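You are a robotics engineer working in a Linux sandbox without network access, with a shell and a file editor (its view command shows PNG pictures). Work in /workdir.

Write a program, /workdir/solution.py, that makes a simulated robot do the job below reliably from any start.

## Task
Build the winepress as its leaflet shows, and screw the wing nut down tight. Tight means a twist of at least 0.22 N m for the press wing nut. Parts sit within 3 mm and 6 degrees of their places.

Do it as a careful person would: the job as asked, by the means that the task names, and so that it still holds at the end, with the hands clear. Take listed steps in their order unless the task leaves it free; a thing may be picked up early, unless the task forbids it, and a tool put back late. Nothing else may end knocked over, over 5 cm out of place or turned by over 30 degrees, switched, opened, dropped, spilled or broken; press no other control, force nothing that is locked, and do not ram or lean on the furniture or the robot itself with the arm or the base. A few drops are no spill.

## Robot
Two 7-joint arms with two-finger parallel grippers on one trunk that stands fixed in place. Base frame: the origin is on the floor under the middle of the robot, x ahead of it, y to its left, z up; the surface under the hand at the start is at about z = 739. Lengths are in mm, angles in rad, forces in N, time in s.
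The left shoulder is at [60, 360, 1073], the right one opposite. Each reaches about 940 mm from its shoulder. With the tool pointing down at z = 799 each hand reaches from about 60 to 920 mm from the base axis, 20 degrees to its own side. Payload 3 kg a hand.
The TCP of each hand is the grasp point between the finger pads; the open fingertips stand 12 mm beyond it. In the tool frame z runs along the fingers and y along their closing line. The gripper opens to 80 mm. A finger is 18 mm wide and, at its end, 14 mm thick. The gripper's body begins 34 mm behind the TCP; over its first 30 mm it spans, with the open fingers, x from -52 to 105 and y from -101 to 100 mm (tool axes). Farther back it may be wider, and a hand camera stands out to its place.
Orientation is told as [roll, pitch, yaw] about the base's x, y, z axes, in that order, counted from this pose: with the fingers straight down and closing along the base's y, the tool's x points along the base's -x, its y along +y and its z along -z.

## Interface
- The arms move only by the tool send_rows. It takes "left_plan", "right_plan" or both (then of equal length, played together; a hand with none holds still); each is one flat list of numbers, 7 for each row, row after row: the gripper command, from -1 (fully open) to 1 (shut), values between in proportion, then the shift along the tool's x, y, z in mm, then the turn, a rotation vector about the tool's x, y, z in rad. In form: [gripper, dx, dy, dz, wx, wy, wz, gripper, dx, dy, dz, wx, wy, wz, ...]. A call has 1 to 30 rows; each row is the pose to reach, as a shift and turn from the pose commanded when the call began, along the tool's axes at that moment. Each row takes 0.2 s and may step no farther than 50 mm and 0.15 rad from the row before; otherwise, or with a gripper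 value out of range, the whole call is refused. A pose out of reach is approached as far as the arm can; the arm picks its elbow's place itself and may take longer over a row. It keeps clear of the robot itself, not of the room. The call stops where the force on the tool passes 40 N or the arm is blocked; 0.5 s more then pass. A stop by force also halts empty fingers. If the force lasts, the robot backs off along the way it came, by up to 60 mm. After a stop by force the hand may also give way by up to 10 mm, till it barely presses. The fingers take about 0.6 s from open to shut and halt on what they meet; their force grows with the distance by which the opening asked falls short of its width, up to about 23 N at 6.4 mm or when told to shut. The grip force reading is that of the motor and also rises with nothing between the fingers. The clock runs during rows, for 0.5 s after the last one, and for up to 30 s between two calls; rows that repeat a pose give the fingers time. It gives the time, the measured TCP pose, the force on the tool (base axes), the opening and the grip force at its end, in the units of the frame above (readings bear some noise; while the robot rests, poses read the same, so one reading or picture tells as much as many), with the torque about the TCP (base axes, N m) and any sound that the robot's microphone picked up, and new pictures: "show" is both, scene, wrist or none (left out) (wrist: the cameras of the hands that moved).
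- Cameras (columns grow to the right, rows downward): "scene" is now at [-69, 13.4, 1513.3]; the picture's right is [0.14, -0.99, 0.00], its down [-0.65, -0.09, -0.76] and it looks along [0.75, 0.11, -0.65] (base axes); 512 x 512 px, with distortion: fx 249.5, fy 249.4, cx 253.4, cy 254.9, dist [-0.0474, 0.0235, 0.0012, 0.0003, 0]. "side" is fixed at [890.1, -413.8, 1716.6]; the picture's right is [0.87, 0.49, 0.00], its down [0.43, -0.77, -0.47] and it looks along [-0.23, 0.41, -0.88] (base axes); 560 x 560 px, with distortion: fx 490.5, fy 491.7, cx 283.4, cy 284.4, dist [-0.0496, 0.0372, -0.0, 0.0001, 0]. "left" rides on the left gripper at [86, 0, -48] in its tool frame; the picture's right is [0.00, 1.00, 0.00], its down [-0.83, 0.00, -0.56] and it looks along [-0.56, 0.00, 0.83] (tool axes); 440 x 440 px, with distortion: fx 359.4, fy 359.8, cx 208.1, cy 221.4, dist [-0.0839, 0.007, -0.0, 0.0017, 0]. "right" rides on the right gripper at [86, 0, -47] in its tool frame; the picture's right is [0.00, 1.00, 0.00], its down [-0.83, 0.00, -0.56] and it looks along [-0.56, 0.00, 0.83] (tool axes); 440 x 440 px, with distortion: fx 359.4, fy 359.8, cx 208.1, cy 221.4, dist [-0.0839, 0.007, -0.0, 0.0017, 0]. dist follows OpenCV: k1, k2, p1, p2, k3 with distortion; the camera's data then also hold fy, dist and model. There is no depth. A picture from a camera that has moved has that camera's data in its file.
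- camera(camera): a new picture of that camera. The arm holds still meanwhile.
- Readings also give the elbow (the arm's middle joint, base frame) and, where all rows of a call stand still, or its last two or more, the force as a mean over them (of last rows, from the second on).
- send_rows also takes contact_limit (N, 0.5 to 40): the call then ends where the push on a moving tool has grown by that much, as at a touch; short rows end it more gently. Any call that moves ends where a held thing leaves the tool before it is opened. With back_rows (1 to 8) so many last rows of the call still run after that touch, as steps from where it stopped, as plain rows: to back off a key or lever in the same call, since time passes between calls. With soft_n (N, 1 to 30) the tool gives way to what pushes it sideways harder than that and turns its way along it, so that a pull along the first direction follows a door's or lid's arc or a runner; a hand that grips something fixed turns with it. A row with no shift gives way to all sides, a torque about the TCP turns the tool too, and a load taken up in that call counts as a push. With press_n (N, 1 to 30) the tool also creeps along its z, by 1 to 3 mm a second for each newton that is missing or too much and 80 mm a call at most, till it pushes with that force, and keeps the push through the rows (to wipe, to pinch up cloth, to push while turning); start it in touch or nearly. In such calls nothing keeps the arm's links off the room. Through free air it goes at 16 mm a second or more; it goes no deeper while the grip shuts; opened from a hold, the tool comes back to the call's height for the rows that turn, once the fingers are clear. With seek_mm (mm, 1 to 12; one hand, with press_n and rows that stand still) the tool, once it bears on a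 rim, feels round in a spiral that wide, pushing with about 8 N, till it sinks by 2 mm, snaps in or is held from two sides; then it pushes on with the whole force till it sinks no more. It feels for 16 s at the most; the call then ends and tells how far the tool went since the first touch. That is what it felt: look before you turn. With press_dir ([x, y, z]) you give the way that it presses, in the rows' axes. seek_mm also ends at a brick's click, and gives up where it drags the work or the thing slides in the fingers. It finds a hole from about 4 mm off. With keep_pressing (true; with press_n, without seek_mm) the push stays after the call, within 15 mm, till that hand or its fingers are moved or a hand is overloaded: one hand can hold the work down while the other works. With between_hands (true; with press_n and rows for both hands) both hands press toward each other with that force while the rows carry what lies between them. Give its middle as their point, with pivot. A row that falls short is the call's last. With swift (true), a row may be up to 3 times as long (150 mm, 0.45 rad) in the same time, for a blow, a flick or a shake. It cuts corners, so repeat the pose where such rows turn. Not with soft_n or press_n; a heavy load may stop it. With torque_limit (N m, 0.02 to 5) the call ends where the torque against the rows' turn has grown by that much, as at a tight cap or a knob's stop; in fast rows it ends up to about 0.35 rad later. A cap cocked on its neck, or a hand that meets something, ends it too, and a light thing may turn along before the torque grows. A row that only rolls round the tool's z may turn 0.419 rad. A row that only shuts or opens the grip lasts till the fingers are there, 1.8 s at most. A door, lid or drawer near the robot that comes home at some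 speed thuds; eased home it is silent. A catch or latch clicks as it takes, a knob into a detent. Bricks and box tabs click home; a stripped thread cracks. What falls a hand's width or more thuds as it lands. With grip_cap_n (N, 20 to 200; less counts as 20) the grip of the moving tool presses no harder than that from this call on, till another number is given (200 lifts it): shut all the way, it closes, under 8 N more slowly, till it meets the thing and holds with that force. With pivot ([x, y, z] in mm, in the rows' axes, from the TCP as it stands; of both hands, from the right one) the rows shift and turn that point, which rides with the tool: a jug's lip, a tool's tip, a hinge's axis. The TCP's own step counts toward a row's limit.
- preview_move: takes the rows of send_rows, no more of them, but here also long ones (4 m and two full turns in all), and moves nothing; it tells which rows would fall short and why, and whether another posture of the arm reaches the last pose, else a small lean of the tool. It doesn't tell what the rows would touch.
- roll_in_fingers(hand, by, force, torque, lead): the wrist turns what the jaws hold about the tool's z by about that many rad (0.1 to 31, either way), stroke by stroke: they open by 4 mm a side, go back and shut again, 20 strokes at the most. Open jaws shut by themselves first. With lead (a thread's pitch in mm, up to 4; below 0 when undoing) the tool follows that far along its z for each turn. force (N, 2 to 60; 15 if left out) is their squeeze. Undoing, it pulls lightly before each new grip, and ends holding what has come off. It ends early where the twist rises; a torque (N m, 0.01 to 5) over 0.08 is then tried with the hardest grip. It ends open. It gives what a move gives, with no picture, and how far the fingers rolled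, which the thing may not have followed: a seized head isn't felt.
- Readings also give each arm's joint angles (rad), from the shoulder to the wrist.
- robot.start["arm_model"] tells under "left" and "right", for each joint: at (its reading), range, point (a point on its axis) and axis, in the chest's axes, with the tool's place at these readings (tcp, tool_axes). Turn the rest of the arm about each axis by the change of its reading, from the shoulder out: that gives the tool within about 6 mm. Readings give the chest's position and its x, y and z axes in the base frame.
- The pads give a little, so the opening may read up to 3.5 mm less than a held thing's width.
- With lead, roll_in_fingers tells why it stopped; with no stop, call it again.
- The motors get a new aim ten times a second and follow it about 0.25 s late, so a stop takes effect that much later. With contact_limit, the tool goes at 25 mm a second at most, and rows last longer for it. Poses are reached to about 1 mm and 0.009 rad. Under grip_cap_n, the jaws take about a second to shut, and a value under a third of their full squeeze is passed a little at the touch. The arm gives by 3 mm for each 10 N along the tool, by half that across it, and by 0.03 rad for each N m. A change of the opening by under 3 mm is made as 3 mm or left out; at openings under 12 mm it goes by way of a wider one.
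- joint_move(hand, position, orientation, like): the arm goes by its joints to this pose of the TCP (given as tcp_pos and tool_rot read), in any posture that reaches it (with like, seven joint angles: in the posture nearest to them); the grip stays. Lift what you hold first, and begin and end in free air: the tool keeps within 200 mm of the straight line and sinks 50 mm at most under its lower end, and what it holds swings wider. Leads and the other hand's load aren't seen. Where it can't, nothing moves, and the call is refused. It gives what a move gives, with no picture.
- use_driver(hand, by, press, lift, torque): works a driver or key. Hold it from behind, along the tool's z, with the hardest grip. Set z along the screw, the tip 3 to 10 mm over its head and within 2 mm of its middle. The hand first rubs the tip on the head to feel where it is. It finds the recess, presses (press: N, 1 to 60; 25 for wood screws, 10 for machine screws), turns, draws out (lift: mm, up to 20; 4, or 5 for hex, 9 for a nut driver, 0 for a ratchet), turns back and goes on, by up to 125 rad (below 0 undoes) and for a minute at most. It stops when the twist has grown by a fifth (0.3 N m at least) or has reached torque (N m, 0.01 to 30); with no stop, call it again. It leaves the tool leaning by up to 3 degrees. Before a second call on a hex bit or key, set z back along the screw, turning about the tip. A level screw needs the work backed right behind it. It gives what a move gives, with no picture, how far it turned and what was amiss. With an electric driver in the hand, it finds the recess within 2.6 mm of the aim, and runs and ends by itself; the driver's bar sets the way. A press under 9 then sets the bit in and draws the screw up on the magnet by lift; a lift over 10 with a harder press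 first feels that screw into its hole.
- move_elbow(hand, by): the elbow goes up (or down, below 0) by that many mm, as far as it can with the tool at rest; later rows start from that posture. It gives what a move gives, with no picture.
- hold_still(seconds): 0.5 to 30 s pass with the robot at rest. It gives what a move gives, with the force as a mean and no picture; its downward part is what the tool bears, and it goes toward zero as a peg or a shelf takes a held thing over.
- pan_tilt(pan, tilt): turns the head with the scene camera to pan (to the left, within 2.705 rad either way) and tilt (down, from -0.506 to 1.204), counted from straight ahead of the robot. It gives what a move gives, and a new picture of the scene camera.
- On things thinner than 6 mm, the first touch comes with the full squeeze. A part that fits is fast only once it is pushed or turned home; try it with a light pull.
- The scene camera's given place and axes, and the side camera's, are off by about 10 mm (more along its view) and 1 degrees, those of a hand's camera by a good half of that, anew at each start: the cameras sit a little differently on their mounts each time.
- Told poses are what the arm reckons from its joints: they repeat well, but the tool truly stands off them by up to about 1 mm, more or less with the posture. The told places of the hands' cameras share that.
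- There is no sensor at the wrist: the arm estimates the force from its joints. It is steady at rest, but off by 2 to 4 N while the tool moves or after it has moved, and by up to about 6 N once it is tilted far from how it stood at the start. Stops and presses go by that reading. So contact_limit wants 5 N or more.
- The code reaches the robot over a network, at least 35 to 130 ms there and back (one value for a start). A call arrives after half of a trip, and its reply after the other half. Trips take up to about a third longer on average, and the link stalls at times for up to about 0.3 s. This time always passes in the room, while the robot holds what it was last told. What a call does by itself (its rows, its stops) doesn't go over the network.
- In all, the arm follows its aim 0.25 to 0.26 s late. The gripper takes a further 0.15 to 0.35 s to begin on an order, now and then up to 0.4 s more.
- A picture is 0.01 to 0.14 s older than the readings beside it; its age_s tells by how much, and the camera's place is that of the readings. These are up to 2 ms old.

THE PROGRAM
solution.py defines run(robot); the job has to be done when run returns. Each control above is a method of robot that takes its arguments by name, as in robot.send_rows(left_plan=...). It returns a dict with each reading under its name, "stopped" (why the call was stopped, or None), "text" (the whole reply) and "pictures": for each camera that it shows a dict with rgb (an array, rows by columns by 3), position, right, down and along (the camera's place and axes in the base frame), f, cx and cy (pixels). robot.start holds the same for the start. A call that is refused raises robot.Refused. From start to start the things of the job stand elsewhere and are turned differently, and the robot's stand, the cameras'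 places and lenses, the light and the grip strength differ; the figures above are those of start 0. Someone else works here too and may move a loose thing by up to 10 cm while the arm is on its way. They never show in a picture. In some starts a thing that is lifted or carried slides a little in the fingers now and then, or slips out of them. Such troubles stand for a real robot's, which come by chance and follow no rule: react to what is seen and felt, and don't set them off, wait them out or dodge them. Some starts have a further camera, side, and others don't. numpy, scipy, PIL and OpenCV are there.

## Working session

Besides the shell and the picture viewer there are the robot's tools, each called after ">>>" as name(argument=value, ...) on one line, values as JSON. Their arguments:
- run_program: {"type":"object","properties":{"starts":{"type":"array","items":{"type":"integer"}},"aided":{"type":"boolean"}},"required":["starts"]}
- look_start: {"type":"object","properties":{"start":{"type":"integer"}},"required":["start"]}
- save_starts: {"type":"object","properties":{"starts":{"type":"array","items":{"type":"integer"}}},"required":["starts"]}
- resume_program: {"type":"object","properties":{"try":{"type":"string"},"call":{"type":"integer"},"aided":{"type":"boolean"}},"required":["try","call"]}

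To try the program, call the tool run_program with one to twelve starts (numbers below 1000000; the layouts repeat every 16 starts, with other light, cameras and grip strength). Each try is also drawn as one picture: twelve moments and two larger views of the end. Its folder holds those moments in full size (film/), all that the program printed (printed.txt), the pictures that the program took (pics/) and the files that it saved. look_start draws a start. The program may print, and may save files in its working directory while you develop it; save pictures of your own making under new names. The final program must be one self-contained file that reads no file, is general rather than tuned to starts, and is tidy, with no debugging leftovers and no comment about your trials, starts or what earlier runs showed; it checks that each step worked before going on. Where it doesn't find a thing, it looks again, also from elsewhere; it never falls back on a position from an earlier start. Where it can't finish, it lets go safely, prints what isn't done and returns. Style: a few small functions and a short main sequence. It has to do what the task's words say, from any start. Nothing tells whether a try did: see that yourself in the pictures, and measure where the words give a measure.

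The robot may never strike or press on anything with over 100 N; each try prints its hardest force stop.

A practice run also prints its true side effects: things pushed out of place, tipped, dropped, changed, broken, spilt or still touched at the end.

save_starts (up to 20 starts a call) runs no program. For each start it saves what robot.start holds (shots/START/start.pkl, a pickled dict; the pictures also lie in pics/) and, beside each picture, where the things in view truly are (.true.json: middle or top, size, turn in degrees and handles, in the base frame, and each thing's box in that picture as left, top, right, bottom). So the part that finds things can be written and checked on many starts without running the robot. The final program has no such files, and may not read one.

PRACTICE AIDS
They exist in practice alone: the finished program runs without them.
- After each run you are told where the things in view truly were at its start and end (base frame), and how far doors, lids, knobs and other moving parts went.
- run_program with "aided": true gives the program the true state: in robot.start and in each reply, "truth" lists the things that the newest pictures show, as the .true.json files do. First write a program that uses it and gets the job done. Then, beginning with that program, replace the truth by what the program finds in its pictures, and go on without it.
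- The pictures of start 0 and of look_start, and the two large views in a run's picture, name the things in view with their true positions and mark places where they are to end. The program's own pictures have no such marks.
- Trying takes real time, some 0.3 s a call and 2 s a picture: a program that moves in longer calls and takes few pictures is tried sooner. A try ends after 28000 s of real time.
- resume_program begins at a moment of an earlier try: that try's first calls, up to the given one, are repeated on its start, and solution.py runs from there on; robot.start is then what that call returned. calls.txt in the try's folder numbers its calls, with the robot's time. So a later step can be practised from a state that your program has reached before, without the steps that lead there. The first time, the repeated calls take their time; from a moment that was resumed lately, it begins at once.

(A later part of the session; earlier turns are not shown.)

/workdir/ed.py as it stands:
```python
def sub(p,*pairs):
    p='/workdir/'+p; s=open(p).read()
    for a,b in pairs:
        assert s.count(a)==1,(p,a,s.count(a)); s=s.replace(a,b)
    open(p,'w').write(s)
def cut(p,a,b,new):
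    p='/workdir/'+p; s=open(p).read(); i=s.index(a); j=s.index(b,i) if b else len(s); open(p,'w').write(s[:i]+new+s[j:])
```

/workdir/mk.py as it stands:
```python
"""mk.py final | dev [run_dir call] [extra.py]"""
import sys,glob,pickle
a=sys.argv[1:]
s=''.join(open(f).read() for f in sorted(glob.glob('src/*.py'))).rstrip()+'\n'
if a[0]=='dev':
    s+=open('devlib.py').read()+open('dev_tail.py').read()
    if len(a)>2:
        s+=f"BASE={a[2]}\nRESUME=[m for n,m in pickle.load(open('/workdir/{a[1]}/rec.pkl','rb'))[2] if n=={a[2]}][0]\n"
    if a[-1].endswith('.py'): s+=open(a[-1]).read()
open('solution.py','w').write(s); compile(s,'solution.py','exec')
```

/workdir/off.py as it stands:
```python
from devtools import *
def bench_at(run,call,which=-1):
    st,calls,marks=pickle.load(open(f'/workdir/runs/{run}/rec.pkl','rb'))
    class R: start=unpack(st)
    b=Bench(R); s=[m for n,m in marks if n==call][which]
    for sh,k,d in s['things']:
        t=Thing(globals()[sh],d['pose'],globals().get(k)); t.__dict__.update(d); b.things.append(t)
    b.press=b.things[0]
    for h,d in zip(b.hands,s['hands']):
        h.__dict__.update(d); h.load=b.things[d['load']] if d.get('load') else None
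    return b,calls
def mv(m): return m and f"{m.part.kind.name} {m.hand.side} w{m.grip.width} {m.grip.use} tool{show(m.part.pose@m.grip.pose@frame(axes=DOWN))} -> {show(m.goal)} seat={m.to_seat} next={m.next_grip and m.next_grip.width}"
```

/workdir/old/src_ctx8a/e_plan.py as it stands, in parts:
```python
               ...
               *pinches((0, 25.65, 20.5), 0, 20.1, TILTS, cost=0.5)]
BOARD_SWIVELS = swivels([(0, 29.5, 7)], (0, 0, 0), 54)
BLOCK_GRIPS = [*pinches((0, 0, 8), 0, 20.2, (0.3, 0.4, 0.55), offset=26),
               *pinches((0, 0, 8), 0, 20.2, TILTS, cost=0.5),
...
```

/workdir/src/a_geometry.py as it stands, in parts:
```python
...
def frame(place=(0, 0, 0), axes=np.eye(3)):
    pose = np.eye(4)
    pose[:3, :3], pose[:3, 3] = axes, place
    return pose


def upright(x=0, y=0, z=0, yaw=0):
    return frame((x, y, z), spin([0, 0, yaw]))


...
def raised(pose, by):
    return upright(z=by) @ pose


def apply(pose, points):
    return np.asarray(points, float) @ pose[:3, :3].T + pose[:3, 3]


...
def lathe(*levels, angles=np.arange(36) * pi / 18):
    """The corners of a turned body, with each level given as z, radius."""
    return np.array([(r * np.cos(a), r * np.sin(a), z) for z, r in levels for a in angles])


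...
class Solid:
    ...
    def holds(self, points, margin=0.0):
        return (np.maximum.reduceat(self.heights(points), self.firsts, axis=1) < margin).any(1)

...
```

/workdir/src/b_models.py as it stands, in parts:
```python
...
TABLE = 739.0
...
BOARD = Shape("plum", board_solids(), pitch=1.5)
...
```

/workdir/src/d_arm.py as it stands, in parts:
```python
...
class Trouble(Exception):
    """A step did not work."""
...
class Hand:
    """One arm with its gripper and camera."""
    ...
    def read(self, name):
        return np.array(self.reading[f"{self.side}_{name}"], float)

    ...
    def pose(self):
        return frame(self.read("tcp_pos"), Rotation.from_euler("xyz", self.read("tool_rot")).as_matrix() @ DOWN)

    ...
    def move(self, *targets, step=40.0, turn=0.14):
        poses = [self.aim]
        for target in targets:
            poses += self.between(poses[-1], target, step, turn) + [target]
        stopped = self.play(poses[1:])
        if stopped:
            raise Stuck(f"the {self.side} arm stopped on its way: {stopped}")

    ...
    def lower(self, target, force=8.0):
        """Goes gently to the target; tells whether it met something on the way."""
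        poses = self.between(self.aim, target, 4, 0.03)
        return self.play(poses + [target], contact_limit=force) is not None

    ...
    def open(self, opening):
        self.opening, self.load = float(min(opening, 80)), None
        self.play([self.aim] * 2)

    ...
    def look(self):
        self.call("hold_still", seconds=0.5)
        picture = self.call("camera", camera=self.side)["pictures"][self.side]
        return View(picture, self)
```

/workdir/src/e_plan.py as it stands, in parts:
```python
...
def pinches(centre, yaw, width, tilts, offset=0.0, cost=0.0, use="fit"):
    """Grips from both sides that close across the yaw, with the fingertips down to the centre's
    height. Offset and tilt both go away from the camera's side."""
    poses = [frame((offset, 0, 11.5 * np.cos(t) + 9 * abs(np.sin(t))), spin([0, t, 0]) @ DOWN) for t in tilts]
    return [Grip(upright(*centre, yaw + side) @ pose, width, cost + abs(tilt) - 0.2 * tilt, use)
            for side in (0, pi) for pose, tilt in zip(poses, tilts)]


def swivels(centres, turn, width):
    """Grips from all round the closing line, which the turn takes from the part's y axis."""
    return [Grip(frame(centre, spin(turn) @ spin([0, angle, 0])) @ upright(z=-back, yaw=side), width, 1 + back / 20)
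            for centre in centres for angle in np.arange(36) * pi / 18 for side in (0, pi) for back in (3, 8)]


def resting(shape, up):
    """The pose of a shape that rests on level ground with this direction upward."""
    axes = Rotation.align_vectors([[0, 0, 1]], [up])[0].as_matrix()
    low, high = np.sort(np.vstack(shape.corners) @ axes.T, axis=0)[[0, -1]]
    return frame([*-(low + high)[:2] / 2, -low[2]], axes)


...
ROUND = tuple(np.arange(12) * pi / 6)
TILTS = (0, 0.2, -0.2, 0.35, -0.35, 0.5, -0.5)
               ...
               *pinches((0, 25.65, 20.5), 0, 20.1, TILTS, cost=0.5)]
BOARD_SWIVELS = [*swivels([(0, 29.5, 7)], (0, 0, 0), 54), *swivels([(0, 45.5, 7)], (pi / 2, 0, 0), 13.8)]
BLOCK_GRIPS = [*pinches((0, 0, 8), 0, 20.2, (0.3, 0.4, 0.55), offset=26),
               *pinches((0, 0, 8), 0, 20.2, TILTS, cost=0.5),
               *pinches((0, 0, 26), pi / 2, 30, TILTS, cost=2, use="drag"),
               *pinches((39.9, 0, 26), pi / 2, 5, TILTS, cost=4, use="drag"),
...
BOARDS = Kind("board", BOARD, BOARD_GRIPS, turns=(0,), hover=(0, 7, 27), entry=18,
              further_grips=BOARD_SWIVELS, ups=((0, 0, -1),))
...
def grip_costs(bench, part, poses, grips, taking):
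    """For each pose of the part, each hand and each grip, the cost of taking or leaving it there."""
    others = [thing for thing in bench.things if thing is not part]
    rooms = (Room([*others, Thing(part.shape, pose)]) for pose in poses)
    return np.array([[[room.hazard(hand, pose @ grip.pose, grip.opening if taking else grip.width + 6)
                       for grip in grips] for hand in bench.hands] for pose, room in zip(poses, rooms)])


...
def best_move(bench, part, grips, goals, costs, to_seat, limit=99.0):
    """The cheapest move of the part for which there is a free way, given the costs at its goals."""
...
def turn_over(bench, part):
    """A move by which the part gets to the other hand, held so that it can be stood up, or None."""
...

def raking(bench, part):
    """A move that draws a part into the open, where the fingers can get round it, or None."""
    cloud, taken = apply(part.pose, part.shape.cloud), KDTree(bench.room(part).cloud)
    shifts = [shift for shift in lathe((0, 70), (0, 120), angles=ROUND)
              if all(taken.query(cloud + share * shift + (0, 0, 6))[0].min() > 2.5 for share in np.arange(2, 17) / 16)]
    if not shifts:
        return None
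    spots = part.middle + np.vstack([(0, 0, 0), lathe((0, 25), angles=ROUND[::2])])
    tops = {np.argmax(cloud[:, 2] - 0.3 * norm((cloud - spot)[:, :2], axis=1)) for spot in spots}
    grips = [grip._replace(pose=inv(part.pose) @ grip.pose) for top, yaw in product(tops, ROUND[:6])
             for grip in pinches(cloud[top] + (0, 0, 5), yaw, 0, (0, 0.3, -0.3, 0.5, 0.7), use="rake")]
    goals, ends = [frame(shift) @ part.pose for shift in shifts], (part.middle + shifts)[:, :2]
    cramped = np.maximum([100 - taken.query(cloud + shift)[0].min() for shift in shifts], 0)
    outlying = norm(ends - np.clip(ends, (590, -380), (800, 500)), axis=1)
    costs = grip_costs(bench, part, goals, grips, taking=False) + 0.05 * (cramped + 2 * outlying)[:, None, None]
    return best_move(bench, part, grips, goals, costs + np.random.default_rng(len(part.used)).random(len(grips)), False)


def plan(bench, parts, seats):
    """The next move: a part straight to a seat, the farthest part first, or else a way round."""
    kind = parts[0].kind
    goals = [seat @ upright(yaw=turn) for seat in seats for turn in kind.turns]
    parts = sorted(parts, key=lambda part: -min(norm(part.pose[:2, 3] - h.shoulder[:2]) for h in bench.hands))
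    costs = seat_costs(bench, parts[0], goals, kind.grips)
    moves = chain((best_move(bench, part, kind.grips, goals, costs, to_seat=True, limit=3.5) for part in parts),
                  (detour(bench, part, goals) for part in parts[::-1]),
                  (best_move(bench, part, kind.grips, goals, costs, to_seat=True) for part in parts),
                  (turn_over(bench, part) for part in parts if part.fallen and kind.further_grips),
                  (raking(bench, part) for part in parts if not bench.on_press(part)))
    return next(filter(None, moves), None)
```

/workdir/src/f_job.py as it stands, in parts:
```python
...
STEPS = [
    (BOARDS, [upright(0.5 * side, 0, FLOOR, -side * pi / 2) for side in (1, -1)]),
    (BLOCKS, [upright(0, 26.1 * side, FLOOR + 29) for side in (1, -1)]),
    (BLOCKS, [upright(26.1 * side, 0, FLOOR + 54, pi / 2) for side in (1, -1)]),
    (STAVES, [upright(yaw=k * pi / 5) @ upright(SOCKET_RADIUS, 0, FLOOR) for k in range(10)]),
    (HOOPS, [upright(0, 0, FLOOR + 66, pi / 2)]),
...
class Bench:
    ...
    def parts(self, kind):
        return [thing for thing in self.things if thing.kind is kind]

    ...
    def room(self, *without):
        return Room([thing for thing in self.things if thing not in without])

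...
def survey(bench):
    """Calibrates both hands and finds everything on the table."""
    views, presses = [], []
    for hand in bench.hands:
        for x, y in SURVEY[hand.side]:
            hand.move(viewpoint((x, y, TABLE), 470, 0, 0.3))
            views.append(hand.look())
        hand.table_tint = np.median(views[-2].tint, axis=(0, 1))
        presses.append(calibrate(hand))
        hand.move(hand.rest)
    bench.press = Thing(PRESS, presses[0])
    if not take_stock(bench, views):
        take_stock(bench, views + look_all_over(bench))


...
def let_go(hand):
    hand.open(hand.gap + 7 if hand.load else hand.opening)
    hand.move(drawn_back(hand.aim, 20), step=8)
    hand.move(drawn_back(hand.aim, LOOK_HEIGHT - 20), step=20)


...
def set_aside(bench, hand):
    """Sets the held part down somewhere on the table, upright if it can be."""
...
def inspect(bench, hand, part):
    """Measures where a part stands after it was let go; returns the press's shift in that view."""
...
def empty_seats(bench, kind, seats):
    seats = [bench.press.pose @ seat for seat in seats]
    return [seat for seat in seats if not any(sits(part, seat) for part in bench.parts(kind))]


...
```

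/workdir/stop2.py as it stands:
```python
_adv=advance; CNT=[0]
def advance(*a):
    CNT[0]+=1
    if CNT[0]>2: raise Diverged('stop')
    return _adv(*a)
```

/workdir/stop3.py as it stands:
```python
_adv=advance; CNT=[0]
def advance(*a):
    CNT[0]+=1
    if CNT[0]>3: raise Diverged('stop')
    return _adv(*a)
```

```bash
cd /workdir; python - <<'E'
from ed import *
sub('src/e_plan.py',
('''BOARD_SWIVELS = swivels([(0, 29.5, 7)], (0, 0, 0), 54)
''','''BOARD_SWIVELS = [*swivels([(0, 29.5, 7)], (0, 0, 0), 54), *swivels([(0, 45.5, 7)], (pi / 2, 0, 0), 13.8)]
'''))
E
cat > x9.py <<'E'
from off import *
def stable(shape):
    r=np.random.default_rng(0); P=r.uniform(*shape.bounds,(30000,3)); com=P[shape.holds(P)].mean(0)
    H=ConvexHull(np.vstack(shape.corners)); V=H.points[H.vertices]
    D=r.normal(size=(1500,3)); D/=norm(D,axis=1,keepdims=True)
    # descend the COM's height
    h=lambda d: (d@com)-(d@V.T).min(-1)
    for s in np.geomspace(.05,.001,250):
        C=D[:,None]+s*r.normal(size=(len(D),8,3))*(np.arange(8)>0)[:,None]; C/=norm(C,axis=2,keepdims=True); D=C[np.arange(len(D)),h(C).argmin(1)]
    out=[]
    for d in D:
        for o in out:
            if o[0]@d>.99: o[1]+=1; break
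        else: out.append([d,1])
    return [(d,n/15) for d,n in sorted(out,key=lambda o:-o[1]) if n>20]
if __name__=='__main__':
  for kind,_ in STEPS[:2]+STEPS[3:]:
    print(kind.name,[(tuple(d.round(2).tolist()),round(n)) for d,n in stable(kind.shape)])
E
python x9.py
```

```text
board [((-0.0, -0.0, 1.0), 34), ((0.0, -0.7, -0.72), 25), ((0.0, 0.84, -0.54), 15), ((-0.0, 0.0, -1.0), 14), ((-0.0, 1.0, -0.0), 6), ((-0.06, -1.0, -0.0), 5)]
block [((0.0, -1.0, -0.0), 31), ((0.0, 1.0, -0.0), 28), ((0.0, 0.0, 1.0), 20), ((-0.0, 0.0, -1.0), 16), ((-1.0, 0.0, -0.0), 3), ((1.0, 0.0, 0.0), 2)]
stave [((1.0, -0.0, 0.09), 40), ((-1.0, -0.0, 0.09), 39), ((0.0, -1.0, 0.0), 9), ((0.0, 1.0, 0.0), 9)]
hoop [((0.0, -0.0, 1.0), 47), ((0.0, -0.0, -1.0), 47), ((-0.72, -0.7, 0.0), 3), ((-0.66, 0.75, -0.0), 2)]
plate [((0.0, 0.0, -1.0), 57), ((-0.0, 0.0, 1.0), 43)]
wing nut [((-0.0, 0.0, -1.0), 30), ((-0.0, 0.0, 1.0), 30), ((-0.1, 1.0, -0.0), 11), ((0.1, -1.0, 0.0), 10), ((-0.23, -0.97, -0.0), 10), ((0.1, 1.0, -0.0), 9)]
```

```bash
cd /workdir && python - <<'E'
from ed import *
cut('src/e_plan.py','def raking(','def plan(','''def raking(bench, part):
    """A move that draws a part into the open, where the fingers can get round it, or None. A part that
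    lies aslant is drawn toward its high side, over which it may tip."""
    cloud, taken = apply(part.pose, part.shape.cloud), KDTree(bench.room(part).cloud)
    shifts = [shift for shift in lathe((0, 70), (0, 120), angles=ROUND)
              if all(taken.query(cloud + share * shift + (0, 0, 6))[0].min() > 2.5 for share in np.arange(2, 17) / 16)]
    if not shifts:
        return None
    spots = part.middle + np.vstack([(0, 0, 0), lathe((0, 25), angles=ROUND[::2])])
    tops = cloud[list({np.argmax(cloud[:, 2] - 0.3 * norm((cloud - spot)[:, :2], axis=1)) for spot in spots})]
    grips = [grip._replace(pose=inv(part.pose) @ grip.pose) for top, yaw in product(tops, ROUND[:6]) for grip in
             pinches(top + (0, 0, 5), yaw, 0, (0, 0.3, -0.3, 0.5, 0.7), 0, 0.06 * norm(top - part.middle), "rake")]
    goals, ends = [frame(shift) @ part.pose for shift in shifts], (part.middle + shifts)[:, :2]
    high_side = cloud[cloud[:, 2] > cloud[:, 2].max() - 2].mean(0) - part.middle
    costs = (np.maximum([100 - taken.query(cloud + shift)[0].min() for shift in shifts], 0) / 20
             + norm(ends - np.clip(ends, (590, -380), (800, 500)), axis=1) / 10
             - shifts @ high_side / norm(shifts, axis=1) / 4
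             + np.random.default_rng(len(part.used)).random(len(shifts)))
    costs = grip_costs(bench, part, goals, grips, taking=False) + costs[:, None, None]
    return best_move(bench, part, grips, goals, costs, to_seat=False)


''')
E
cat > x10.py <<'E'
from off import *
b,calls=bench_at('033_start66',138)
part=[t for t in b.parts(BOARDS) if t.fallen][0]; seats=empty_seats(b,*STEPS[0])
t=time.time(); print('as it fell',mv(plan(b,[part],seats)),round(time.time()-t))
for up in [(0,.84,-.54),(0,-.7,-.72),(0,1,0),(0,-1,0),(0,0,-1)]:
    for yaw in (0,1.6,3.2,4.8):
        part.pose=upright(620,-200,TABLE,yaw)@resting(BOARD,up)
        t=time.time(); m=turn_over(b,part) or raking(b,part); print(up,yaw,mv(m),round(time.time()-t),flush=True)
E
timeout 560 python x10.py
```

```text
as it fell board right w13.8 carry tool[688.5 -129.9 785.1 yaw -2.1 lean 34.0,16.9] -> [620.0 0.0 1000.0 yaw 179.0 lean -49.3,-8.6] seat=False next=20.1 10
(0, 0.84, -0.54) 0 board right w13.8 carry tool[622.7 -209.9 785.2 yaw 5.9 lean 31.3,21.1] -> [620.0 0.0 1000.0 yaw 179.0 lean -49.3,-8.6] seat=False next=20.1 0
(0, 0.84, -0.54) 1.6 board right w13.8 carry tool[630.0 -202.4 785.2 yaw -94.3 lean 20.2,31.9] -> [620.0 0.0 1000.0 yaw 172.4 lean -40.3,-8.1] seat=False next=20.1 0
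(0, 0.84, -0.54) 3.2 board left w13.8 carry tool[616.7 -190.2 785.2 yaw -170.7 lean -30.1,-22.9] -> [620.0 0.0 1000.0 yaw 7.6 lean 40.3,-8.1] seat=False next=20.1 0
(0, 0.84, -0.54) 4.8 board right w13.8 carry tool[610.3 -203.6 785.2 yaw -79.1 lean 23.8,-29.4] -> [620.0 0.0 1000.0 yaw 179.0 lean -49.3,-8.6] seat=False next=20.1 1
(0, -0.7, -0.72) 0 board right w0 rake tool[611.2 -187.8 803.0 yaw 60.0 lean 0.0,0.0] -> [680.6 -151.0 788.3 yaw 0.0 lean -135.8,0.0] seat=False next=None 41
(0, -0.7, -0.72) 1.6 board right w0 rake tool[608.1 -209.1 803.0 yaw -90.0 lean -0.0,-0.0] -> [571.0 -261.0 788.3 yaw 91.7 lean 4.0,-135.7] seat=False next=None 36
(0, -0.7, -0.72) 3.2 board right w0 rake tool[629.5 -211.7 803.0 yaw 120.0 lean -0.0,0.0] -> [585.8 -274.6 788.3 yaw -176.7 lean 135.6,7.9] seat=False next=None 51
(0, -0.7, -0.72) 4.8 board right w0 rake tool[632.9 -207.7 803.0 yaw -60.0 lean 0.0,0.0] -> [694.6 -233.8 788.3 yaw -85.0 lean -11.9,135.3] seat=False next=None 39
(0, 1, 0) 0 board right w13.8 carry tool[622.7 -190.0 789.5 yaw 0.0 lean -0.0,20.0] -> [620.0 0.0 1000.0 yaw 179.0 lean -49.3,-8.6] seat=False next=20.1 0
(0, 1, 0) 1.6 board right w13.8 carry tool[609.9 -197.6 789.5 yaw 91.7 lean -20.0,-0.6] -> [620.0 0.0 1000.0 yaw 179.0 lean -49.3,-8.6] seat=False next=20.1 0
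(0, 1, 0) 3.2 board right w13.8 carry tool[617.9 -210.1 789.5 yaw 3.3 lean 1.2,-20.0] -> [620.0 0.0 1000.0 yaw -158.1 lean -42.0,-27.1] seat=False next=20.1 0
(0, 1, 0) 4.8 board left w13.8 carry tool[629.7 -196.4 789.5 yaw -85.0 lean -19.9,-1.7] -> [620.0 0.0 1000.0 yaw -21.9 lean 42.0,-27.1] seat=False next=20.1 0
(0, -1, 0) 0 board right w0 rake tool[628.0 -204.0 809.5 yaw -30.0 lean 0.0,0.0] -> [585.0 -277.6 795.5 yaw 0.0 lean -90.0,0.0] seat=False next=None 48
(0, -1, 0) 1.6 board right w0 rake tool[623.7 -191.9 809.5 yaw 120.0 lean 0.0,0.0] -> [697.6 -234.5 795.5 yaw 91.7 lean 2.6,-90.0] seat=False next=None 51
(0, -1, 0) 3.2 board right w0 rake tool[611.8 -196.5 809.5 yaw 180.0 lean -0.0,-0.0] -> [619.0 -113.0 795.5 yaw -176.7 lean 89.8,5.3] seat=False next=None 50
(0, -1, 0) 4.8 board right w0 rake tool[616.7 -208.3 809.5 yaw 30.0 lean 0.0,0.0] -> [568.1 -262.1 795.5 yaw -85.0 lean -7.9,89.7] seat=False next=None 53
(0, 0, -1) 0 board right w54 carry tool[621.5 -200.0 768.6 yaw 0.0 lean 0.0,30.0] -> [620.0 0.0 1000.0 yaw 78.4 lean -90.7,0.2] seat=False next=20.1 0
(0, 0, -1) 1.6 board right w54 carry tool[620.0 -201.5 768.6 yaw -88.3 lean 30.0,0.9] -> [620.0 0.0 1000.0 yaw -101.6 lean -90.7,0.2] seat=False next=20.1 0
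(0, 0, -1) 3.2 board right w54 carry tool[618.5 -200.1 768.6 yaw 3.3 lean 1.8,-29.9] -> [620.0 0.0 1000.0 yaw 78.4 lean -90.7,0.2] seat=False next=20.1 0
(0, 0, -1) 4.8 board right w54 carry tool[620.1 -201.5 768.6 yaw 95.0 lean 29.9,2.6] -> [620.0 0.0 1000.0 yaw 78.4 lean -90.7,0.2] seat=False next=20.1 0
```

```bash
cd /workdir && python mk.py dev runs/033_start66 138 stop2.py
```

```text
(no output)
```

>>> resume_program(try="033_start66", call=138, aided=true)

```text
start 66: the program ran to its end; ended at 337 s after 92 calls; force stops 0; side effects: none; picture: runs/035_start66/film.png
truly, at the start (base frame, mm): press stave middle [576.0, 301.0, 798.0], turned 3.0 degrees; press stave middle [626.0, 304.0, 798.0], turned 3.0 degrees; press stave middle [676.0, 306.0, 798.0], turned 3.0 degrees; press stave middle [726.0, 309.0, 798.0], turned 3.0 degrees; press stave middle [776.0, 311.0, 798.0], turned 3.0 degrees; press stave middle [665.0, -55.0, 798.0], turned -3.0 degrees; press stave middle [715.0, -58.0, 798.0], turned -3.0 degrees; press stave middle [765.0, -60.0, 798.0], turned -3.0 degrees; press stave middle [815.0, -63.0, 798.0], turned -3.0 degrees; press stave middle [864.0, -65.0, 798.0], turned -3.0 degrees; press hoop middle [641.0, 454.0, 747.0], turned -5.0 degrees; half moon board middle [573.0, -188.0, 756.0], turned -108.0 degrees; half moon board middle [701.0, -248.0, 756.0], turned -87.0 degrees; notched press block middle [830.0, -167.0, 754.0], turned -22.0 degrees; notched press block middle [791.0, -231.0, 754.0], turned -5.0 degrees; notched press block middle [799.0, -286.0, 754.0], turned -4.0 degrees
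truly, at the end (base frame, mm): press stave middle [576.0, 301.0, 798.0], turned 3.0 degrees; press stave middle [626.0, 304.0, 798.0], turned 3.0 degrees; press stave middle [676.0, 306.0, 798.0], turned 3.0 degrees; press stave middle [726.0, 309.0, 798.0], turned 3.0 degrees; press stave middle [776.0, 311.0, 798.0], turned 3.0 degrees; press stave middle [665.0, -55.0, 798.0], turned -3.0 degrees; press stave middle [715.0, -58.0, 798.0], turned -3.0 degrees; press stave middle [765.0, -60.0, 798.0], turned -3.0 degrees; press stave middle [815.0, -63.0, 798.0], turned -3.0 degrees; press stave middle [864.0, -65.0, 798.0], turned -3.0 degrees; press hoop middle [674.0, 523.0, 747.0], turned -8.0 degrees; half moon board middle [772.0, 403.0, 756.0], turned -134.0 degrees; half moon board middle [750.0, 100.0, 812.0], turned -90.0 degrees; notched press block middle [830.0, -167.0, 754.0], turned -22.0 degrees; notched press block middle [791.0, -231.0, 754.0], turned -5.0 degrees; notched press block middle [799.0, -286.0, 754.0], turned -4.0 degrees
```

```bash
cd /workdir && grep -v "fit PRESS" runs/035_start66/log.txt | cut -c1-190; python - <<'E'
import pickle
print([n for n,m in pickle.load(open('/workdir/runs/034_start66/rec.pkl','rb'))[2]])
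E
```

```text
 138 MOVE board right w13.8 tilt 0.00 RELAY [690.3 -95.2 744.3 y-9 l121.5,-17.4] -> [620.0 0.0 1000.0 y179 l-49.3,-8.6]
 144    fit BOARD 0.93 (-0.9 -0.1 0.2) (0.0 0.0 0.1)
 156    gap 13.7 force 21.6
 164    fit BOARD 0.81 (0.5 -3.1 -1.1) (-0.3 0.8 0.6)
 170 HANDED right -> left 19.4
 170 ASIDE
 178 HELD 0.78 (-2.6 -0.2 2.0) (-0.5 -4.6 -0.5)
 181    held 0.78 (0.1 -0.2 -0.5) (-0.2 -0.0 -0.0)
 182    play left dict_keys(['contact_limit']) stopped in row 6 (left hand): the force on the tool changed by as much as w err (0.9 -0.4 3.2) F (0.4 0.4 1.3) z 772.8
 182    set_in -0.7
 187    fit BOARD 0.95 (0.0 -0.1 -0.4) (0.1 0.6 0.1)
 187    stands [749.2 420.8 738.6 y-135 l0.1,0.6] ([770.0, 401.0, 756.0], -135.0, 0)
 187 MOVE board left w20.1 tilt 0.30  [749.2 420.8 738.6 y-135 l0.1,0.6] -> [719.2 99.8 795.0 y90 l-0.1,-0.0]
 193    fit BOARD 0.95 (0.2 0.2 -0.1) (0.0 -0.0 -0.0)
 205    gap 19.4 force 22.3
 206 SLIPPED stopped in row 4 (left hand): the held thing left the tool; the commanded pose is now the measured one [786.7 420.4 791.9 y40 l110.7,-119.0] 0.0
 230 HUNT board 4 0.83 [751.4 422.4 738.6 y-134 l-0.1,0.2] 14
 230 RELOCATED (772.6 402.0 755.5) [([772.0, 403.0, 756.0], -134.0, 0)] []
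 230 DIVERGED stop
[138, 173, 325]
```

```bash
cd /workdir && cat tr.py; python - <<'E'
import pickle
for run,base in (('033_start66',0),('035_start66',138)):
    st,calls,marks=pickle.load(open(f'/workdir/runs/{run}/rec.pkl','rb')); last=None
    for i,(n,kw,r) in enumerate(calls):
        if isinstance(r,tuple): continue
        for t in r.get('truth') or []:
            if 'hoop' in t['name'] and t['centre']!=last: last=t['centre']; print(run,i+1+base,n,last)
        if run[2]=='5' and n!='camera' and 168<i+base<208: print('   ',i+1+base,r['left_tcp_pos'],r['left_force'],r['stopped'] and r['stopped'][:40])
E
```

```text
"""tr.py run name a b : changes in the truth of a thing"""
import pickle,sys,numpy as np
run,name,a,b=sys.argv[1],sys.argv[2],int(sys.argv[3]),int(sys.argv[4])
st,calls,marks=pickle.load(open(f'runs/{run}/rec.pkl','rb')); last=None
for i,(n,kw,rep) in enumerate(calls):
    if isinstance(rep,tuple) or not a<=i+1<=b: continue
    t=[(x['centre'],x['yaw'],x['tilt']) for x in rep.get('truth') or [] if name in x['name']]
    if t and t!=last: print(i+1,n,list(kw)[:1],t); last=t
033_start66 1 send_rows [641.0, 454.0, 747.0]
035_start66 139 send_rows [641.0, 454.0, 747.0]
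    170 [641.4, 8.1, 1043.5] [1.5, -0.9, 1.1] None
    171 [641.3, 8.1, 1043.6] [1.5, -0.8, 1.1] None
    172 [787.1, 420.6, 896.6] [1.1, 0.2, -0.7] None
    173 [786.5, 421.5, 812.2] [-0.1, 1.4, 1.5] None
    174 [786.5, 421.4, 812.2] [0.0, 1.3, 1.5] None
    176 [786.5, 421.3, 788.0] [-0.4, 0.5, 2.2] None
    177 [786.5, 421.3, 788.1] [-0.5, 0.7, 2.1] None
    179 [786.8, 421.6, 788.9] [0.7, 0.6, 0.1] None
    180 [786.6, 421.8, 788.2] [0.4, 0.3, 1.0] None
    182 [786.9, 422.0, 772.8] [0.4, 0.4, 1.3] stopped in row 6 (left hand): the force 
    183 [786.8, 422.0, 772.8] [0.4, 0.2, 1.3] None
035_start66 184 send_rows [650.0, 473.0, 747.0]
    184 [786.7, 422.4, 792.3] [0.2, -0.6, 0.7] None
035_start66 185 send_rows [674.0, 523.0, 747.0]
    185 [786.7, 422.5, 827.6] [0.9, 0.1, 0.4] None
    186 [786.7, 422.5, 827.6] [1.0, 0.0, 0.3] None
    188 [786.8, 422.5, 827.6] [1.0, 0.2, 0.2] None
    189 [786.8, 422.5, 827.6] [1.0, 0.1, 0.4] None
    190 [786.6, 420.8, 827.7] [-0.9, 0.2, 0.2] None
    191 [786.4, 421.1, 827.6] [-0.8, -0.2, 0.3] None
    192 [786.4, 421.1, 827.6] [-0.7, -0.1, 0.3] None
    194 [786.4, 421.5, 800.5] [-0.4, 0.3, 1.1] None
    195 [786.2, 420.7, 800.6] [-0.1, 1.5, 0.0] None
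    196 [786.2, 420.6, 799.6] [0.2, 0.9, 1.3] None
    197 [786.1, 421.7, 800.7] [0.0, 0.2, -0.2] None
    198 [786.2, 420.9, 800.6] [-1.6, -0.5, -0.5] None
    199 [785.9, 421.1, 774.2] [-0.4, 0.0, 0.4] None
    200 [786.2, 421.2, 772.1] [-0.2, -0.3, 1.0] None
    201 [786.2, 421.2, 772.2] [-0.1, -0.5, 1.0] None
    202 [786.2, 421.3, 772.2] [-0.6, -0.1, 1.6] None
    203 [786.3, 420.8, 772.2] [0.5, 0.2, 1.3] None
    204 [786.4, 420.8, 772.3] [0.6, 0.0, 1.2] None
    205 [786.3, 420.7, 772.3] [0.8, 1.1, 0.8] None
    206 [786.7, 420.4, 791.9] [-0.1, 0.6, -0.6] stopped in row 4 (left hand): the held t
    207 [786.6, 420.4, 791.9] [-0.1, 0.6, -0.7] None
    208 [786.7, 420.3, 812.1] [0.0, 0.0, -1.5] None
```

```bash
cd /workdir && python mk.py dev runs/034_start66 325 stop3.py
```

```text
(no output)
```

>>> resume_program(try="034_start66", call=325, aided=true)

```text
start 66: the program ran to its end; ended at 780 s after 125 calls; force stops 0; side effects: none; picture: runs/036_start66/film.png
truly, at the start (base frame, mm): press stave middle [576.0, 301.0, 798.0], turned 3.0 degrees; press stave middle [626.0, 304.0, 798.0], turned 3.0 degrees; press stave middle [676.0, 306.0, 798.0], turned 3.0 degrees; press stave middle [726.0, 309.0, 798.0], turned 3.0 degrees; press stave middle [776.0, 311.0, 798.0], turned 3.0 degrees; press stave middle [665.0, -55.0, 798.0], turned -3.0 degrees; press stave middle [715.0, -58.0, 798.0], turned -3.0 degrees; press stave middle [765.0, -60.0, 798.0], turned -3.0 degrees; press stave middle [815.0, -63.0, 798.0], turned -3.0 degrees; press stave middle [864.0, -65.0, 798.0], turned -3.0 degrees; press hoop middle [641.0, 454.0, 747.0], turned -5.0 degrees; half moon board middle [573.0, -188.0, 756.0],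 turned -108.0 degrees; half moon board middle [701.0, -248.0, 756.0], turned -87.0 degrees; notched press block middle [830.0, -167.0, 754.0], turned -22.0 degrees; notched press block middle [791.0, -231.0, 754.0], turned -5.0 degrees; notched press block middle [799.0, -286.0, 754.0], turned -4.0 degrees
truly, at the end (base frame, mm): press stave middle [576.0, 301.0, 798.0], turned 3.0 degrees; press stave middle [626.0, 304.0, 798.0], turned 3.0 degrees; press stave middle [676.0, 306.0, 798.0], turned 3.0 degrees; press stave middle [726.0, 309.0, 798.0], turned 3.0 degrees; press stave middle [776.0, 311.0, 798.0], turned 3.0 degrees; press stave middle [665.0, -55.0, 798.0], turned -3.0 degrees; press stave middle [715.0, -58.0, 798.0], turned -3.0 degrees; press stave middle [765.0, -60.0, 798.0], turned -3.0 degrees; press stave middle [815.0, -63.0, 798.0], turned -3.0 degrees; press stave middle [864.0, -65.0, 798.0], turned -3.0 degrees; press hoop middle [674.0, 523.0, 747.0], turned -8.0 degrees; half moon board middle [770.0, 400.0, 756.0], turned -135.0 degrees; half moon board middle [750.0, 100.0, 812.0], turned -90.0 degrees; notched press block middle [830.0, -167.0, 754.0], turned -22.0 degrees; notched press block middle [791.0, -231.0, 754.0], turned -5.0 degrees; notched press block middle [799.0, -286.0, 754.0], turned -4.0 degrees
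```

```bash
cd /workdir && grep -v "fit PRESS" runs/036_start66/log.txt | cut -c1-190; python mk.py dev runs/033_start68 410 stop3.py
```

```text
 325 MOVE board right w0 tilt -0.73 RELAY [670.6 -143.3 788.4 y-11 l-132.6,26.6] -> [609.9 -178.3 788.4 y-11 l-132.6,26.6]
 331    fit BOARD 0.96 (-0.1 1.0 -0.5) (-0.0 -0.0 0.1)
 336 RAKE [678.7 -145.8 802.6 y60 l-0.0,-0.0]
 337    play right dict_keys(['contact_limit']) stopped in row 10 (right hand): the force on the tool changed by as much as err (0.2 0.4 4.2) F (-0.7 -0.2 0.5) z 798.8
 338    play right dict_keys(['press_n', 'press_dir']) None err (1.8 1.0 -0.2) F (2.5 2.5 6.9) z 798.6
 362 HUNT board 4 0.87 [617.8 -174.8 788.5 y-10 l-132.9,24.7] 17
 362 RELOCATED (615.9 -183.5 755.7) [] [([614.0, -183.0, 756.0], -11.0, 136)]
 362 MOVE board right w0 tilt -0.48 RELAY [617.8 -174.8 788.5 y-10 l-132.9,24.7] -> [652.8 -114.1 788.5 y-10 l-132.9,24.7]
 368    fit BOARD 0.80 (-0.1 0.7 -0.6) (-0.0 -0.1 0.1)
 372 RAKE [608.7 -174.2 802.7 y30 l-0.0,-0.1]
 373    play right dict_keys(['contact_limit']) stopped in row 10 (right hand): the force on the tool changed by as much as err (0.6 -0.7 3.9) F (-0.8 1.2 -0.1) z 798.6
 374    play right dict_keys(['press_n', 'press_dir']) it fell short err (-0.6 0.2 -27.5) F (-0.3 -0.3 0.8) z 771.1
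 398 HUNT board 4 0.93 [634.0 -130.0 744.5 y-11 l119.9,-24.3] 20
 398 RELOCATED (627.9 -159.5 760.3) [] [([626.0, -159.0, 760.0], -12.0, 123)]
 398 MOVE board right w13.8 tilt 0.00 RELAY [634.0 -130.0 744.5 y-11 l119.9,-24.3] -> [620.0 0.0 1000.0 y-158 l-42.0,-27.1]
 404    fit BOARD 0.87 (-0.6 0.5 -0.8) (0.2 -0.0 -0.0)
 412    gap 13.7 force 22.1
 420    fit BOARD 0.84 (0.2 -0.8 -2.6) (0.3 1.3 0.7)
 430 HANDED right -> left 19.4
 430 ASIDE
 438    held 0.73 (-0.3 -0.4 -0.5) (0.1 0.1 0.0)
 441    held 0.70 (-0.0 -0.0 0.0) (-0.0 -0.0 0.0)
 444    held 0.71 (0.0 -0.0 -0.0) (0.0 -0.0 0.0)
 445    set_in -0.9
 450    fit BOARD 0.90 (1.0 -0.8 -0.2) (0.2 0.6 0.2)
 450    stands [750.2 420.1 738.8 y-135 l0.2,0.6] ([770.0, 400.0, 756.0], -135.0, 0)
 450 DIVERGED stop
```

>>> resume_program(try="033_start68", call=410, aided=true)

```text
start 68: the program ran to its end; ended at 883 s after 156 calls; force stops 0; side effects: none; picture: runs/037_start68/film.png
truly, at the start (base frame, mm): press stave middle [563.0, 287.0, 798.0], turned 1.0 degrees; press stave middle [613.0, 288.0, 798.0], turned 1.0 degrees; press stave middle [663.0, 289.0, 798.0], turned 1.0 degrees; press stave middle [713.0, 290.0, 798.0], turned 1.0 degrees; press stave middle [762.0, 291.0, 798.0], turned 1.0 degrees; press stave middle [580.0, -77.0, 798.0], turned -6.0 degrees; press stave middle [630.0, -81.0, 798.0], turned -6.0 degrees; press stave middle [680.0, -86.0, 798.0], turned -6.0 degrees; press stave middle [729.0, -91.0, 798.0], turned -6.0 degrees; press stave middle [779.0, -96.0, 798.0], turned -6.0 degrees; press hoop middle [699.0, 491.0, 747.0], turned -10.0 degrees; half moon board middle [602.0, -229.0, 756.0], turned -77.0 degrees; half moon board middle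 [691.0, -243.0, 756.0], turned -85.0 degrees; notched press block middle [821.0, -165.0, 754.0], turned -10.0 degrees; notched press block middle [828.0, -220.0, 754.0], turned 1.0 degrees; notched press block middle [827.0, -282.0, 754.0], turned 5.0 degrees
truly, at the end (base frame, mm): press stave middle [563.0, 287.0, 798.0], turned 1.0 degrees; press stave middle [613.0, 288.0, 798.0], turned 1.0 degrees; press stave middle [663.0, 289.0, 798.0], turned 1.0 degrees; press stave middle [713.0, 290.0, 798.0], turned 1.0 degrees; press stave middle [762.0, 291.0, 798.0], turned 1.0 degrees; press stave middle [580.0, -77.0, 798.0], turned -6.0 degrees; press stave middle [630.0, -81.0, 798.0], turned -6.0 degrees; press stave middle [680.0, -86.0, 798.0], turned -6.0 degrees; press stave middle [729.0, -91.0, 798.0], turned -6.0 degrees; press stave middle [779.0, -96.0, 798.0], turned -6.0 degrees; press hoop middle [699.0, 491.0, 747.0], turned -10.0 degrees; half moon board middle [690.0, 100.0, 812.0], turned 90.0 degrees; half moon board middle [750.0, 100.0, 812.0], turned -90.0 degrees; notched press block middle [746.0, 100.0, 864.0], turned 90.0 degrees; notched press block middle [720.0, 74.0, 839.0], turned 0.0 degrees; notched press block middle [721.0, 126.0, 839.0], turned 0.0 degrees
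```

```bash
cd /workdir && grep -v "fit PRESS" runs/037_start68/log.txt | cut -c1-190
```

```text
 410 MOVE block right w0 tilt -0.74 RELAY [611.8 -144.6 769.6 y-146 l120.5,83.8] -> [611.8 -214.6 769.6 y-146 l120.5,83.8]
 417    fit BLOCK 0.99 (0.1 -0.5 -0.6) (-0.0 -0.0 -0.2)
 422 RAKE [616.3 -152.4 793.2 y-90 l17.2,-0.1]
 423    play right dict_keys(['contact_limit']) stopped in row 10 (right hand): the force on the tool changed by as much as err (0.7 -0.4 4.2) F (0.6 0.1 1.3) z 789.4
 424    play right dict_keys(['press_n', 'press_dir']) it fell short err (0.4 0.5 -25.9) F (0.2 1.4 0.2) z 763.5
 448 HUNT block 4 0.96 [611.8 -183.1 749.3 y27 l-79.8,-41.2] 16
 448 RELOCATED (604.9 -169.8 749.3) [] [([604.0, -170.0, 749.0], -153.0, 90)]
 448 MOVE block right w30 tilt -0.00 RELAY [611.8 -183.1 749.3 y27 l-79.8,-41.2] -> [620.0 0.0 1000.0 y22 l-42.0,-27.1]
 454    fit BLOCK 0.94 (0.5 0.1 0.0) (-0.1 0.1 0.1)
 466    gap 29.4 force 23.3
 474    fit BLOCK 0.77 (-2.0 -0.1 -1.9) (-1.0 -0.0 -1.3)
 484 HANDED right -> left 20.0
 484 ASIDE
 492    held 0.79 (-0.2 -0.3 -0.1) (0.1 -0.3 -0.6)
 495    held 0.80 (-0.3 -0.2 -0.2) (-0.1 -0.1 -0.1)
 498    held 0.78 (0.0 0.1 -0.3) (-0.1 -0.9 -0.1)
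 499    play left dict_keys(['contact_limit']) stopped in row 6 (left hand): the force on the tool changed by as much as w err (0.5 -1.3 4.5) F (-0.8 -1.4 0.0) z 760.3
 499    set_in 0.4
 504    fit BLOCK 0.98 (-0.4 -1.0 0.0) (0.1 0.5 0.1)
 504    stands [689.6 499.0 739.0 y0 l0.1,0.5] ([699.0, 491.0, 747.0], -10.0, 0) ([691.0, 499.0, 754.0], 180.0, 0)
 504 MOVE block left w20.2 tilt 0.30  [689.6 499.0 739.0 y0 l0.1,0.5] -> [745.2 100.6 848.4 y-90 l-0.0,0.0]
 510    fit BLOCK 0.87 (-0.1 -0.0 0.2) (0.0 0.0 0.1)
 522    gap 20.0 force 23.0
 531    held 0.80 (-0.5 -1.5 0.5) (0.2 0.1 -0.3)
 534    held 0.79 (-0.2 0.1 0.1) (0.1 0.2 -0.0)
 540    set_in -0.4
 545    fit BLOCK 0.87 (0.2 0.4 0.2) (0.9 0.0 0.2)
 545    stands [26.3 0.4 110.2 y-90 l0.9,0.0] ([746.0, 100.0, 864.0], 90.0, 0)
 566    checked bo73/79 bo72/72 bl79/82 bl76/73 bl75/75 bl80/82
 566 DIVERGED stop
```

```bash
cd /workdir; python mk.py dev runs/033_start68 233 stop2.py
```

```text
(no output)
```

>>> resume_program(try="033_start68", call=233, aided=true)

```text
start 68: the program ran to its end; ended at 440 s after 70 calls; force stops 0; side effects: none; picture: runs/038_start68/film.png
truly, at the start (base frame, mm): press stave middle [563.0, 287.0, 798.0], turned 1.0 degrees; press stave middle [613.0, 288.0, 798.0], turned 1.0 degrees; press stave middle [663.0, 289.0, 798.0], turned 1.0 degrees; press stave middle [713.0, 290.0, 798.0], turned 1.0 degrees; press stave middle [762.0, 291.0, 798.0], turned 1.0 degrees; press stave middle [580.0, -77.0, 798.0], turned -6.0 degrees; press stave middle [630.0, -81.0, 798.0], turned -6.0 degrees; press stave middle [680.0, -86.0, 798.0], turned -6.0 degrees; press stave middle [729.0, -91.0, 798.0], turned -6.0 degrees; press stave middle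 [779.0, -96.0, 798.0], turned -6.0 degrees; press hoop middle [699.0, 491.0, 747.0], turned -10.0 degrees; half moon board middle [602.0, -229.0, 756.0], turned -77.0 degrees; half moon board middle [691.0, -243.0, 756.0], turned -85.0 degrees; notched press block middle [821.0, -165.0, 754.0], turned -10.0 degrees; notched press block middle [828.0, -220.0, 754.0], turned 1.0 degrees; notched press block middle [827.0, -282.0, 754.0], turned 5.0 degrees
truly, at the end (base frame, mm): press stave middle [563.0, 287.0, 798.0], turned 1.0 degrees; press stave middle [613.0, 288.0, 798.0], turned 1.0 degrees; press stave middle [663.0, 289.0, 798.0], turned 1.0 degrees; press stave middle [713.0, 290.0, 798.0], turned 1.0 degrees; press stave middle [762.0, 291.0, 798.0], turned 1.0 degrees; press stave middle [580.0, -77.0, 798.0], turned -6.0 degrees; press stave middle [630.0, -81.0, 798.0], turned -6.0 degrees; press stave middle [680.0, -86.0, 798.0], turned -6.0 degrees; press stave middle [729.0, -91.0, 798.0], turned -6.0 degrees; press stave middle [779.0, -96.0, 798.0], turned -6.0 degrees; press hoop middle [699.0, 491.0, 747.0], turned -10.0 degrees; half moon board middle [690.0, 100.0, 812.0], turned 90.0 degrees; half moon board middle [750.0, 100.0, 812.0], turned -90.0 degrees; notched press block middle [590.0, -240.0, 754.0], turned 0.0 degrees; notched press block middle [720.0, 74.0, 839.0], turned 0.0 degrees; notched press block middle [721.0, 126.0, 839.0], turned 0.0 degrees
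The winepress is not finished: the block clings to a finger.
```

```bash
cd /workdir && grep -v "fit PRESS" runs/038_start68/log.txt | cut -c1-190
```

```text
 233 MOVE block right w20.2 tilt 0.00 RELAY [822.2 -164.3 739.0 y-10 l0.0,0.0] -> [590.0 -240.0 739.0 y0 l0.0,0.0]
 240    fit BLOCK 0.96 (-0.3 0.1 -0.2) (0.0 0.0 -0.2)
 252    gap 19.9 force 23.3
 261    held 0.74 (-0.6 0.2 1.1) (-0.2 0.2 0.6)
 262    play right dict_keys(['contact_limit']) stopped in row 6 (right hand): the force on the tool changed by as much as  err (-0.3 -0.3 3.2) F (0.6 0.3 1.9) z 758.8
 262    set_in -0.8
 267    fit BLOCK 0.13 (-2.0 -1.2 3.3) (0.1 -0.6 0.0)
 268 CLINGS True 20.0
 268 EMPTY_HANDS Stuck('the block clings to a finger')
 268 ASIDE
 276    held 0.83 (0.2 -0.4 -0.6) (0.2 -0.1 -0.2)
 277    play right dict_keys(['contact_limit']) stopped in row 6 (right hand): the force on the tool changed by as much as  err (0.7 -0.2 3.9) F (0.7 0.6 1.2) z 758.9
 277    set_in -0.1
 282    fit BLOCK 0.08 (-1.7 -1.3 3.8) (0.3 0.1 0.2)
 283 CLINGS True 20.0
 283 EMPTY_HANDS None
 283 ASIDE
 291    held 0.84 (-0.2 0.3 3.2) (-0.3 -0.1 -0.2)
 294    held 0.83 (0.1 -0.0 0.0) (-0.1 0.2 -0.1)
 295    play right dict_keys(['contact_limit']) stopped in row 6 (right hand): the force on the tool changed by as much as  err (0.1 -0.2 3.4) F (0.0 0.9 1.7) z 761.7
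 295    set_in -0.6
 300    fit BLOCK 0.97 (0.8 -0.1 -0.5) (0.0 0.0 0.0)
 300    stands [590.8 -240.1 738.5 y0 l0.0,0.0] ([590.0, -240.0, 754.0], 0.0, 0)
```

```bash
cd /workdir; grep -h "MOVE block.*w20.2" runs/02[6-9]*/log.txt runs/033*/log.txt | awk '{print $7}' | sort | uniq -c; cat > cl.py <<'E'
def _run(robot):
    h=Hand(robot,'right'); h.opening=0
    def where(tag):
        h.look(); print(tag,h.pose[:3,3],h.gap,h.read('force'),[(t['centre'],t['tilt']) for t in h.reading.get('truth',[]) if 'block' in t['name'] and t['centre'][1]<-200])
    base=h.aim
    h.open(27); where('opened')
    print(h.lower(raised(base,-5),force=12)); where('scraped')
    h.move(raised(base,20),step=8); where('up')
    h.move(raised(base,55),step=20); where('up')
E
python mk.py dev cl.py
```

```text
      1 -0.35
      3 -0.70
     10 0.00
      3 0.20
    152 0.30
     16 0.40
     12 0.55
      3 0.70
```

>>> resume_program(try="038_start68", call=262, aided=true)

```text
start 68: the program ran to its end; ended at 402 s after 12 calls; force stops 0; side effects: none; picture: runs/039_start68/film.png
truly, at the start (base frame, mm): press stave middle [563.0, 287.0, 798.0], turned 1.0 degrees; press stave middle [613.0, 288.0, 798.0], turned 1.0 degrees; press stave middle [663.0, 289.0, 798.0], turned 1.0 degrees; press stave middle [713.0, 290.0, 798.0], turned 1.0 degrees; press stave middle [762.0, 291.0, 798.0], turned 1.0 degrees; press stave middle [580.0, -77.0, 798.0], turned -6.0 degrees; press stave middle [630.0, -81.0, 798.0], turned -6.0 degrees; press stave middle [680.0, -86.0, 798.0], turned -6.0 degrees; press stave middle [729.0, -91.0, 798.0], turned -6.0 degrees; press stave middle [779.0, -96.0, 798.0], turned -6.0 degrees; press hoop middle [699.0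, 491.0, 747.0], turned -10.0 degrees; half moon board middle [602.0, -229.0, 756.0], turned -77.0 degrees; half moon board middle [691.0, -243.0, 756.0], turned -85.0 degrees; notched press block middle [821.0, -165.0, 754.0], turned -10.0 degrees; notched press block middle [828.0, -220.0, 754.0], turned 1.0 degrees; notched press block middle [827.0, -282.0, 754.0], turned 5.0 degrees
truly, at the end (base frame, mm): press stave middle [563.0, 287.0, 798.0], turned 1.0 degrees; press stave middle [613.0, 288.0, 798.0], turned 1.0 degrees; press stave middle [663.0, 289.0, 798.0], turned 1.0 degrees; press stave middle [713.0, 290.0, 798.0], turned 1.0 degrees; press stave middle [762.0, 291.0, 798.0], turned 1.0 degrees; press stave middle [580.0, -77.0, 798.0], turned -6.0 degrees; press stave middle [630.0, -81.0, 798.0], turned -6.0 degrees; press stave middle [680.0, -86.0, 798.0], turned -6.0 degrees; press stave middle [729.0, -91.0, 798.0], turned -6.0 degrees; press stave middle [779.0, -96.0, 798.0], turned -6.0 degrees; press hoop middle [699.0, 491.0, 747.0], turned -10.0 degrees; half moon board middle [690.0, 100.0, 812.0], turned 90.0 degrees; half moon board middle [750.0, 100.0, 812.0], turned -90.0 degrees; notched press block middle [581.0, -159.0, 754.0], turned 10.0 degrees; notched press block middle [720.0, 74.0, 839.0], turned 0.0 degrees; notched press block middle [721.0, 126.0, 839.0], turned 0.0 degrees
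opened [ 590.9 -240.2  758.6] 27.0 [-0.3  1.5  1.3] [([590.0, -236.0, 754.0], 0)]
True
scraped [ 591.1 -239.1  758.5] 26.9 [-0.2  0.2  1.1] [([590.0, -235.0, 754.0], 0)]
up [ 590.9 -240.1  778.4] 27.0 [-1.5  1.  -0.1] [([590.0, -237.0, 774.0], 1)]
up [ 591.2 -240.2  813.4] 27.0 [-0.9  0.7  0.8] []
```

```bash
cd /workdir; python - <<'E'
from ed import *
sub('src/e_plan.py',
('''               *pinches((0, 0, 8), 0, 20.2, TILTS, cost=0.5),
''','''               *pinches((0, 0, 3), 0, 20.2, TILTS, cost=0.5, use="carry"),
               *pinches((0, 0, 8), 0, 20.2, TILTS, cost=1),
'''))
sub('src/f_job.py',
('''    for hand in bench.hands:
        if hand.load:
            part = hand.load
            set_aside(bench, hand)
            inspect(bench, hand, part)
        elif hand.aim[2, 3] < TABLE + 230:
            let_go(hand)
''','''    for hand in bench.hands:
        if not hand.load and hand.aim[2, 3] < TABLE + 230:
            let_go(hand)
        for _ in range(5):
            if part := hand.load:
                set_aside(bench, hand)
                with suppress(Stuck):
                    inspect(bench, hand, part)
        if hand.load:
            raise Trouble(f"the {hand.load.kind.name} does not come off the fingers")
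'''))
E
python mk.py dev runs/033_start68 233 stop2.py
```

```text
(no output)
```

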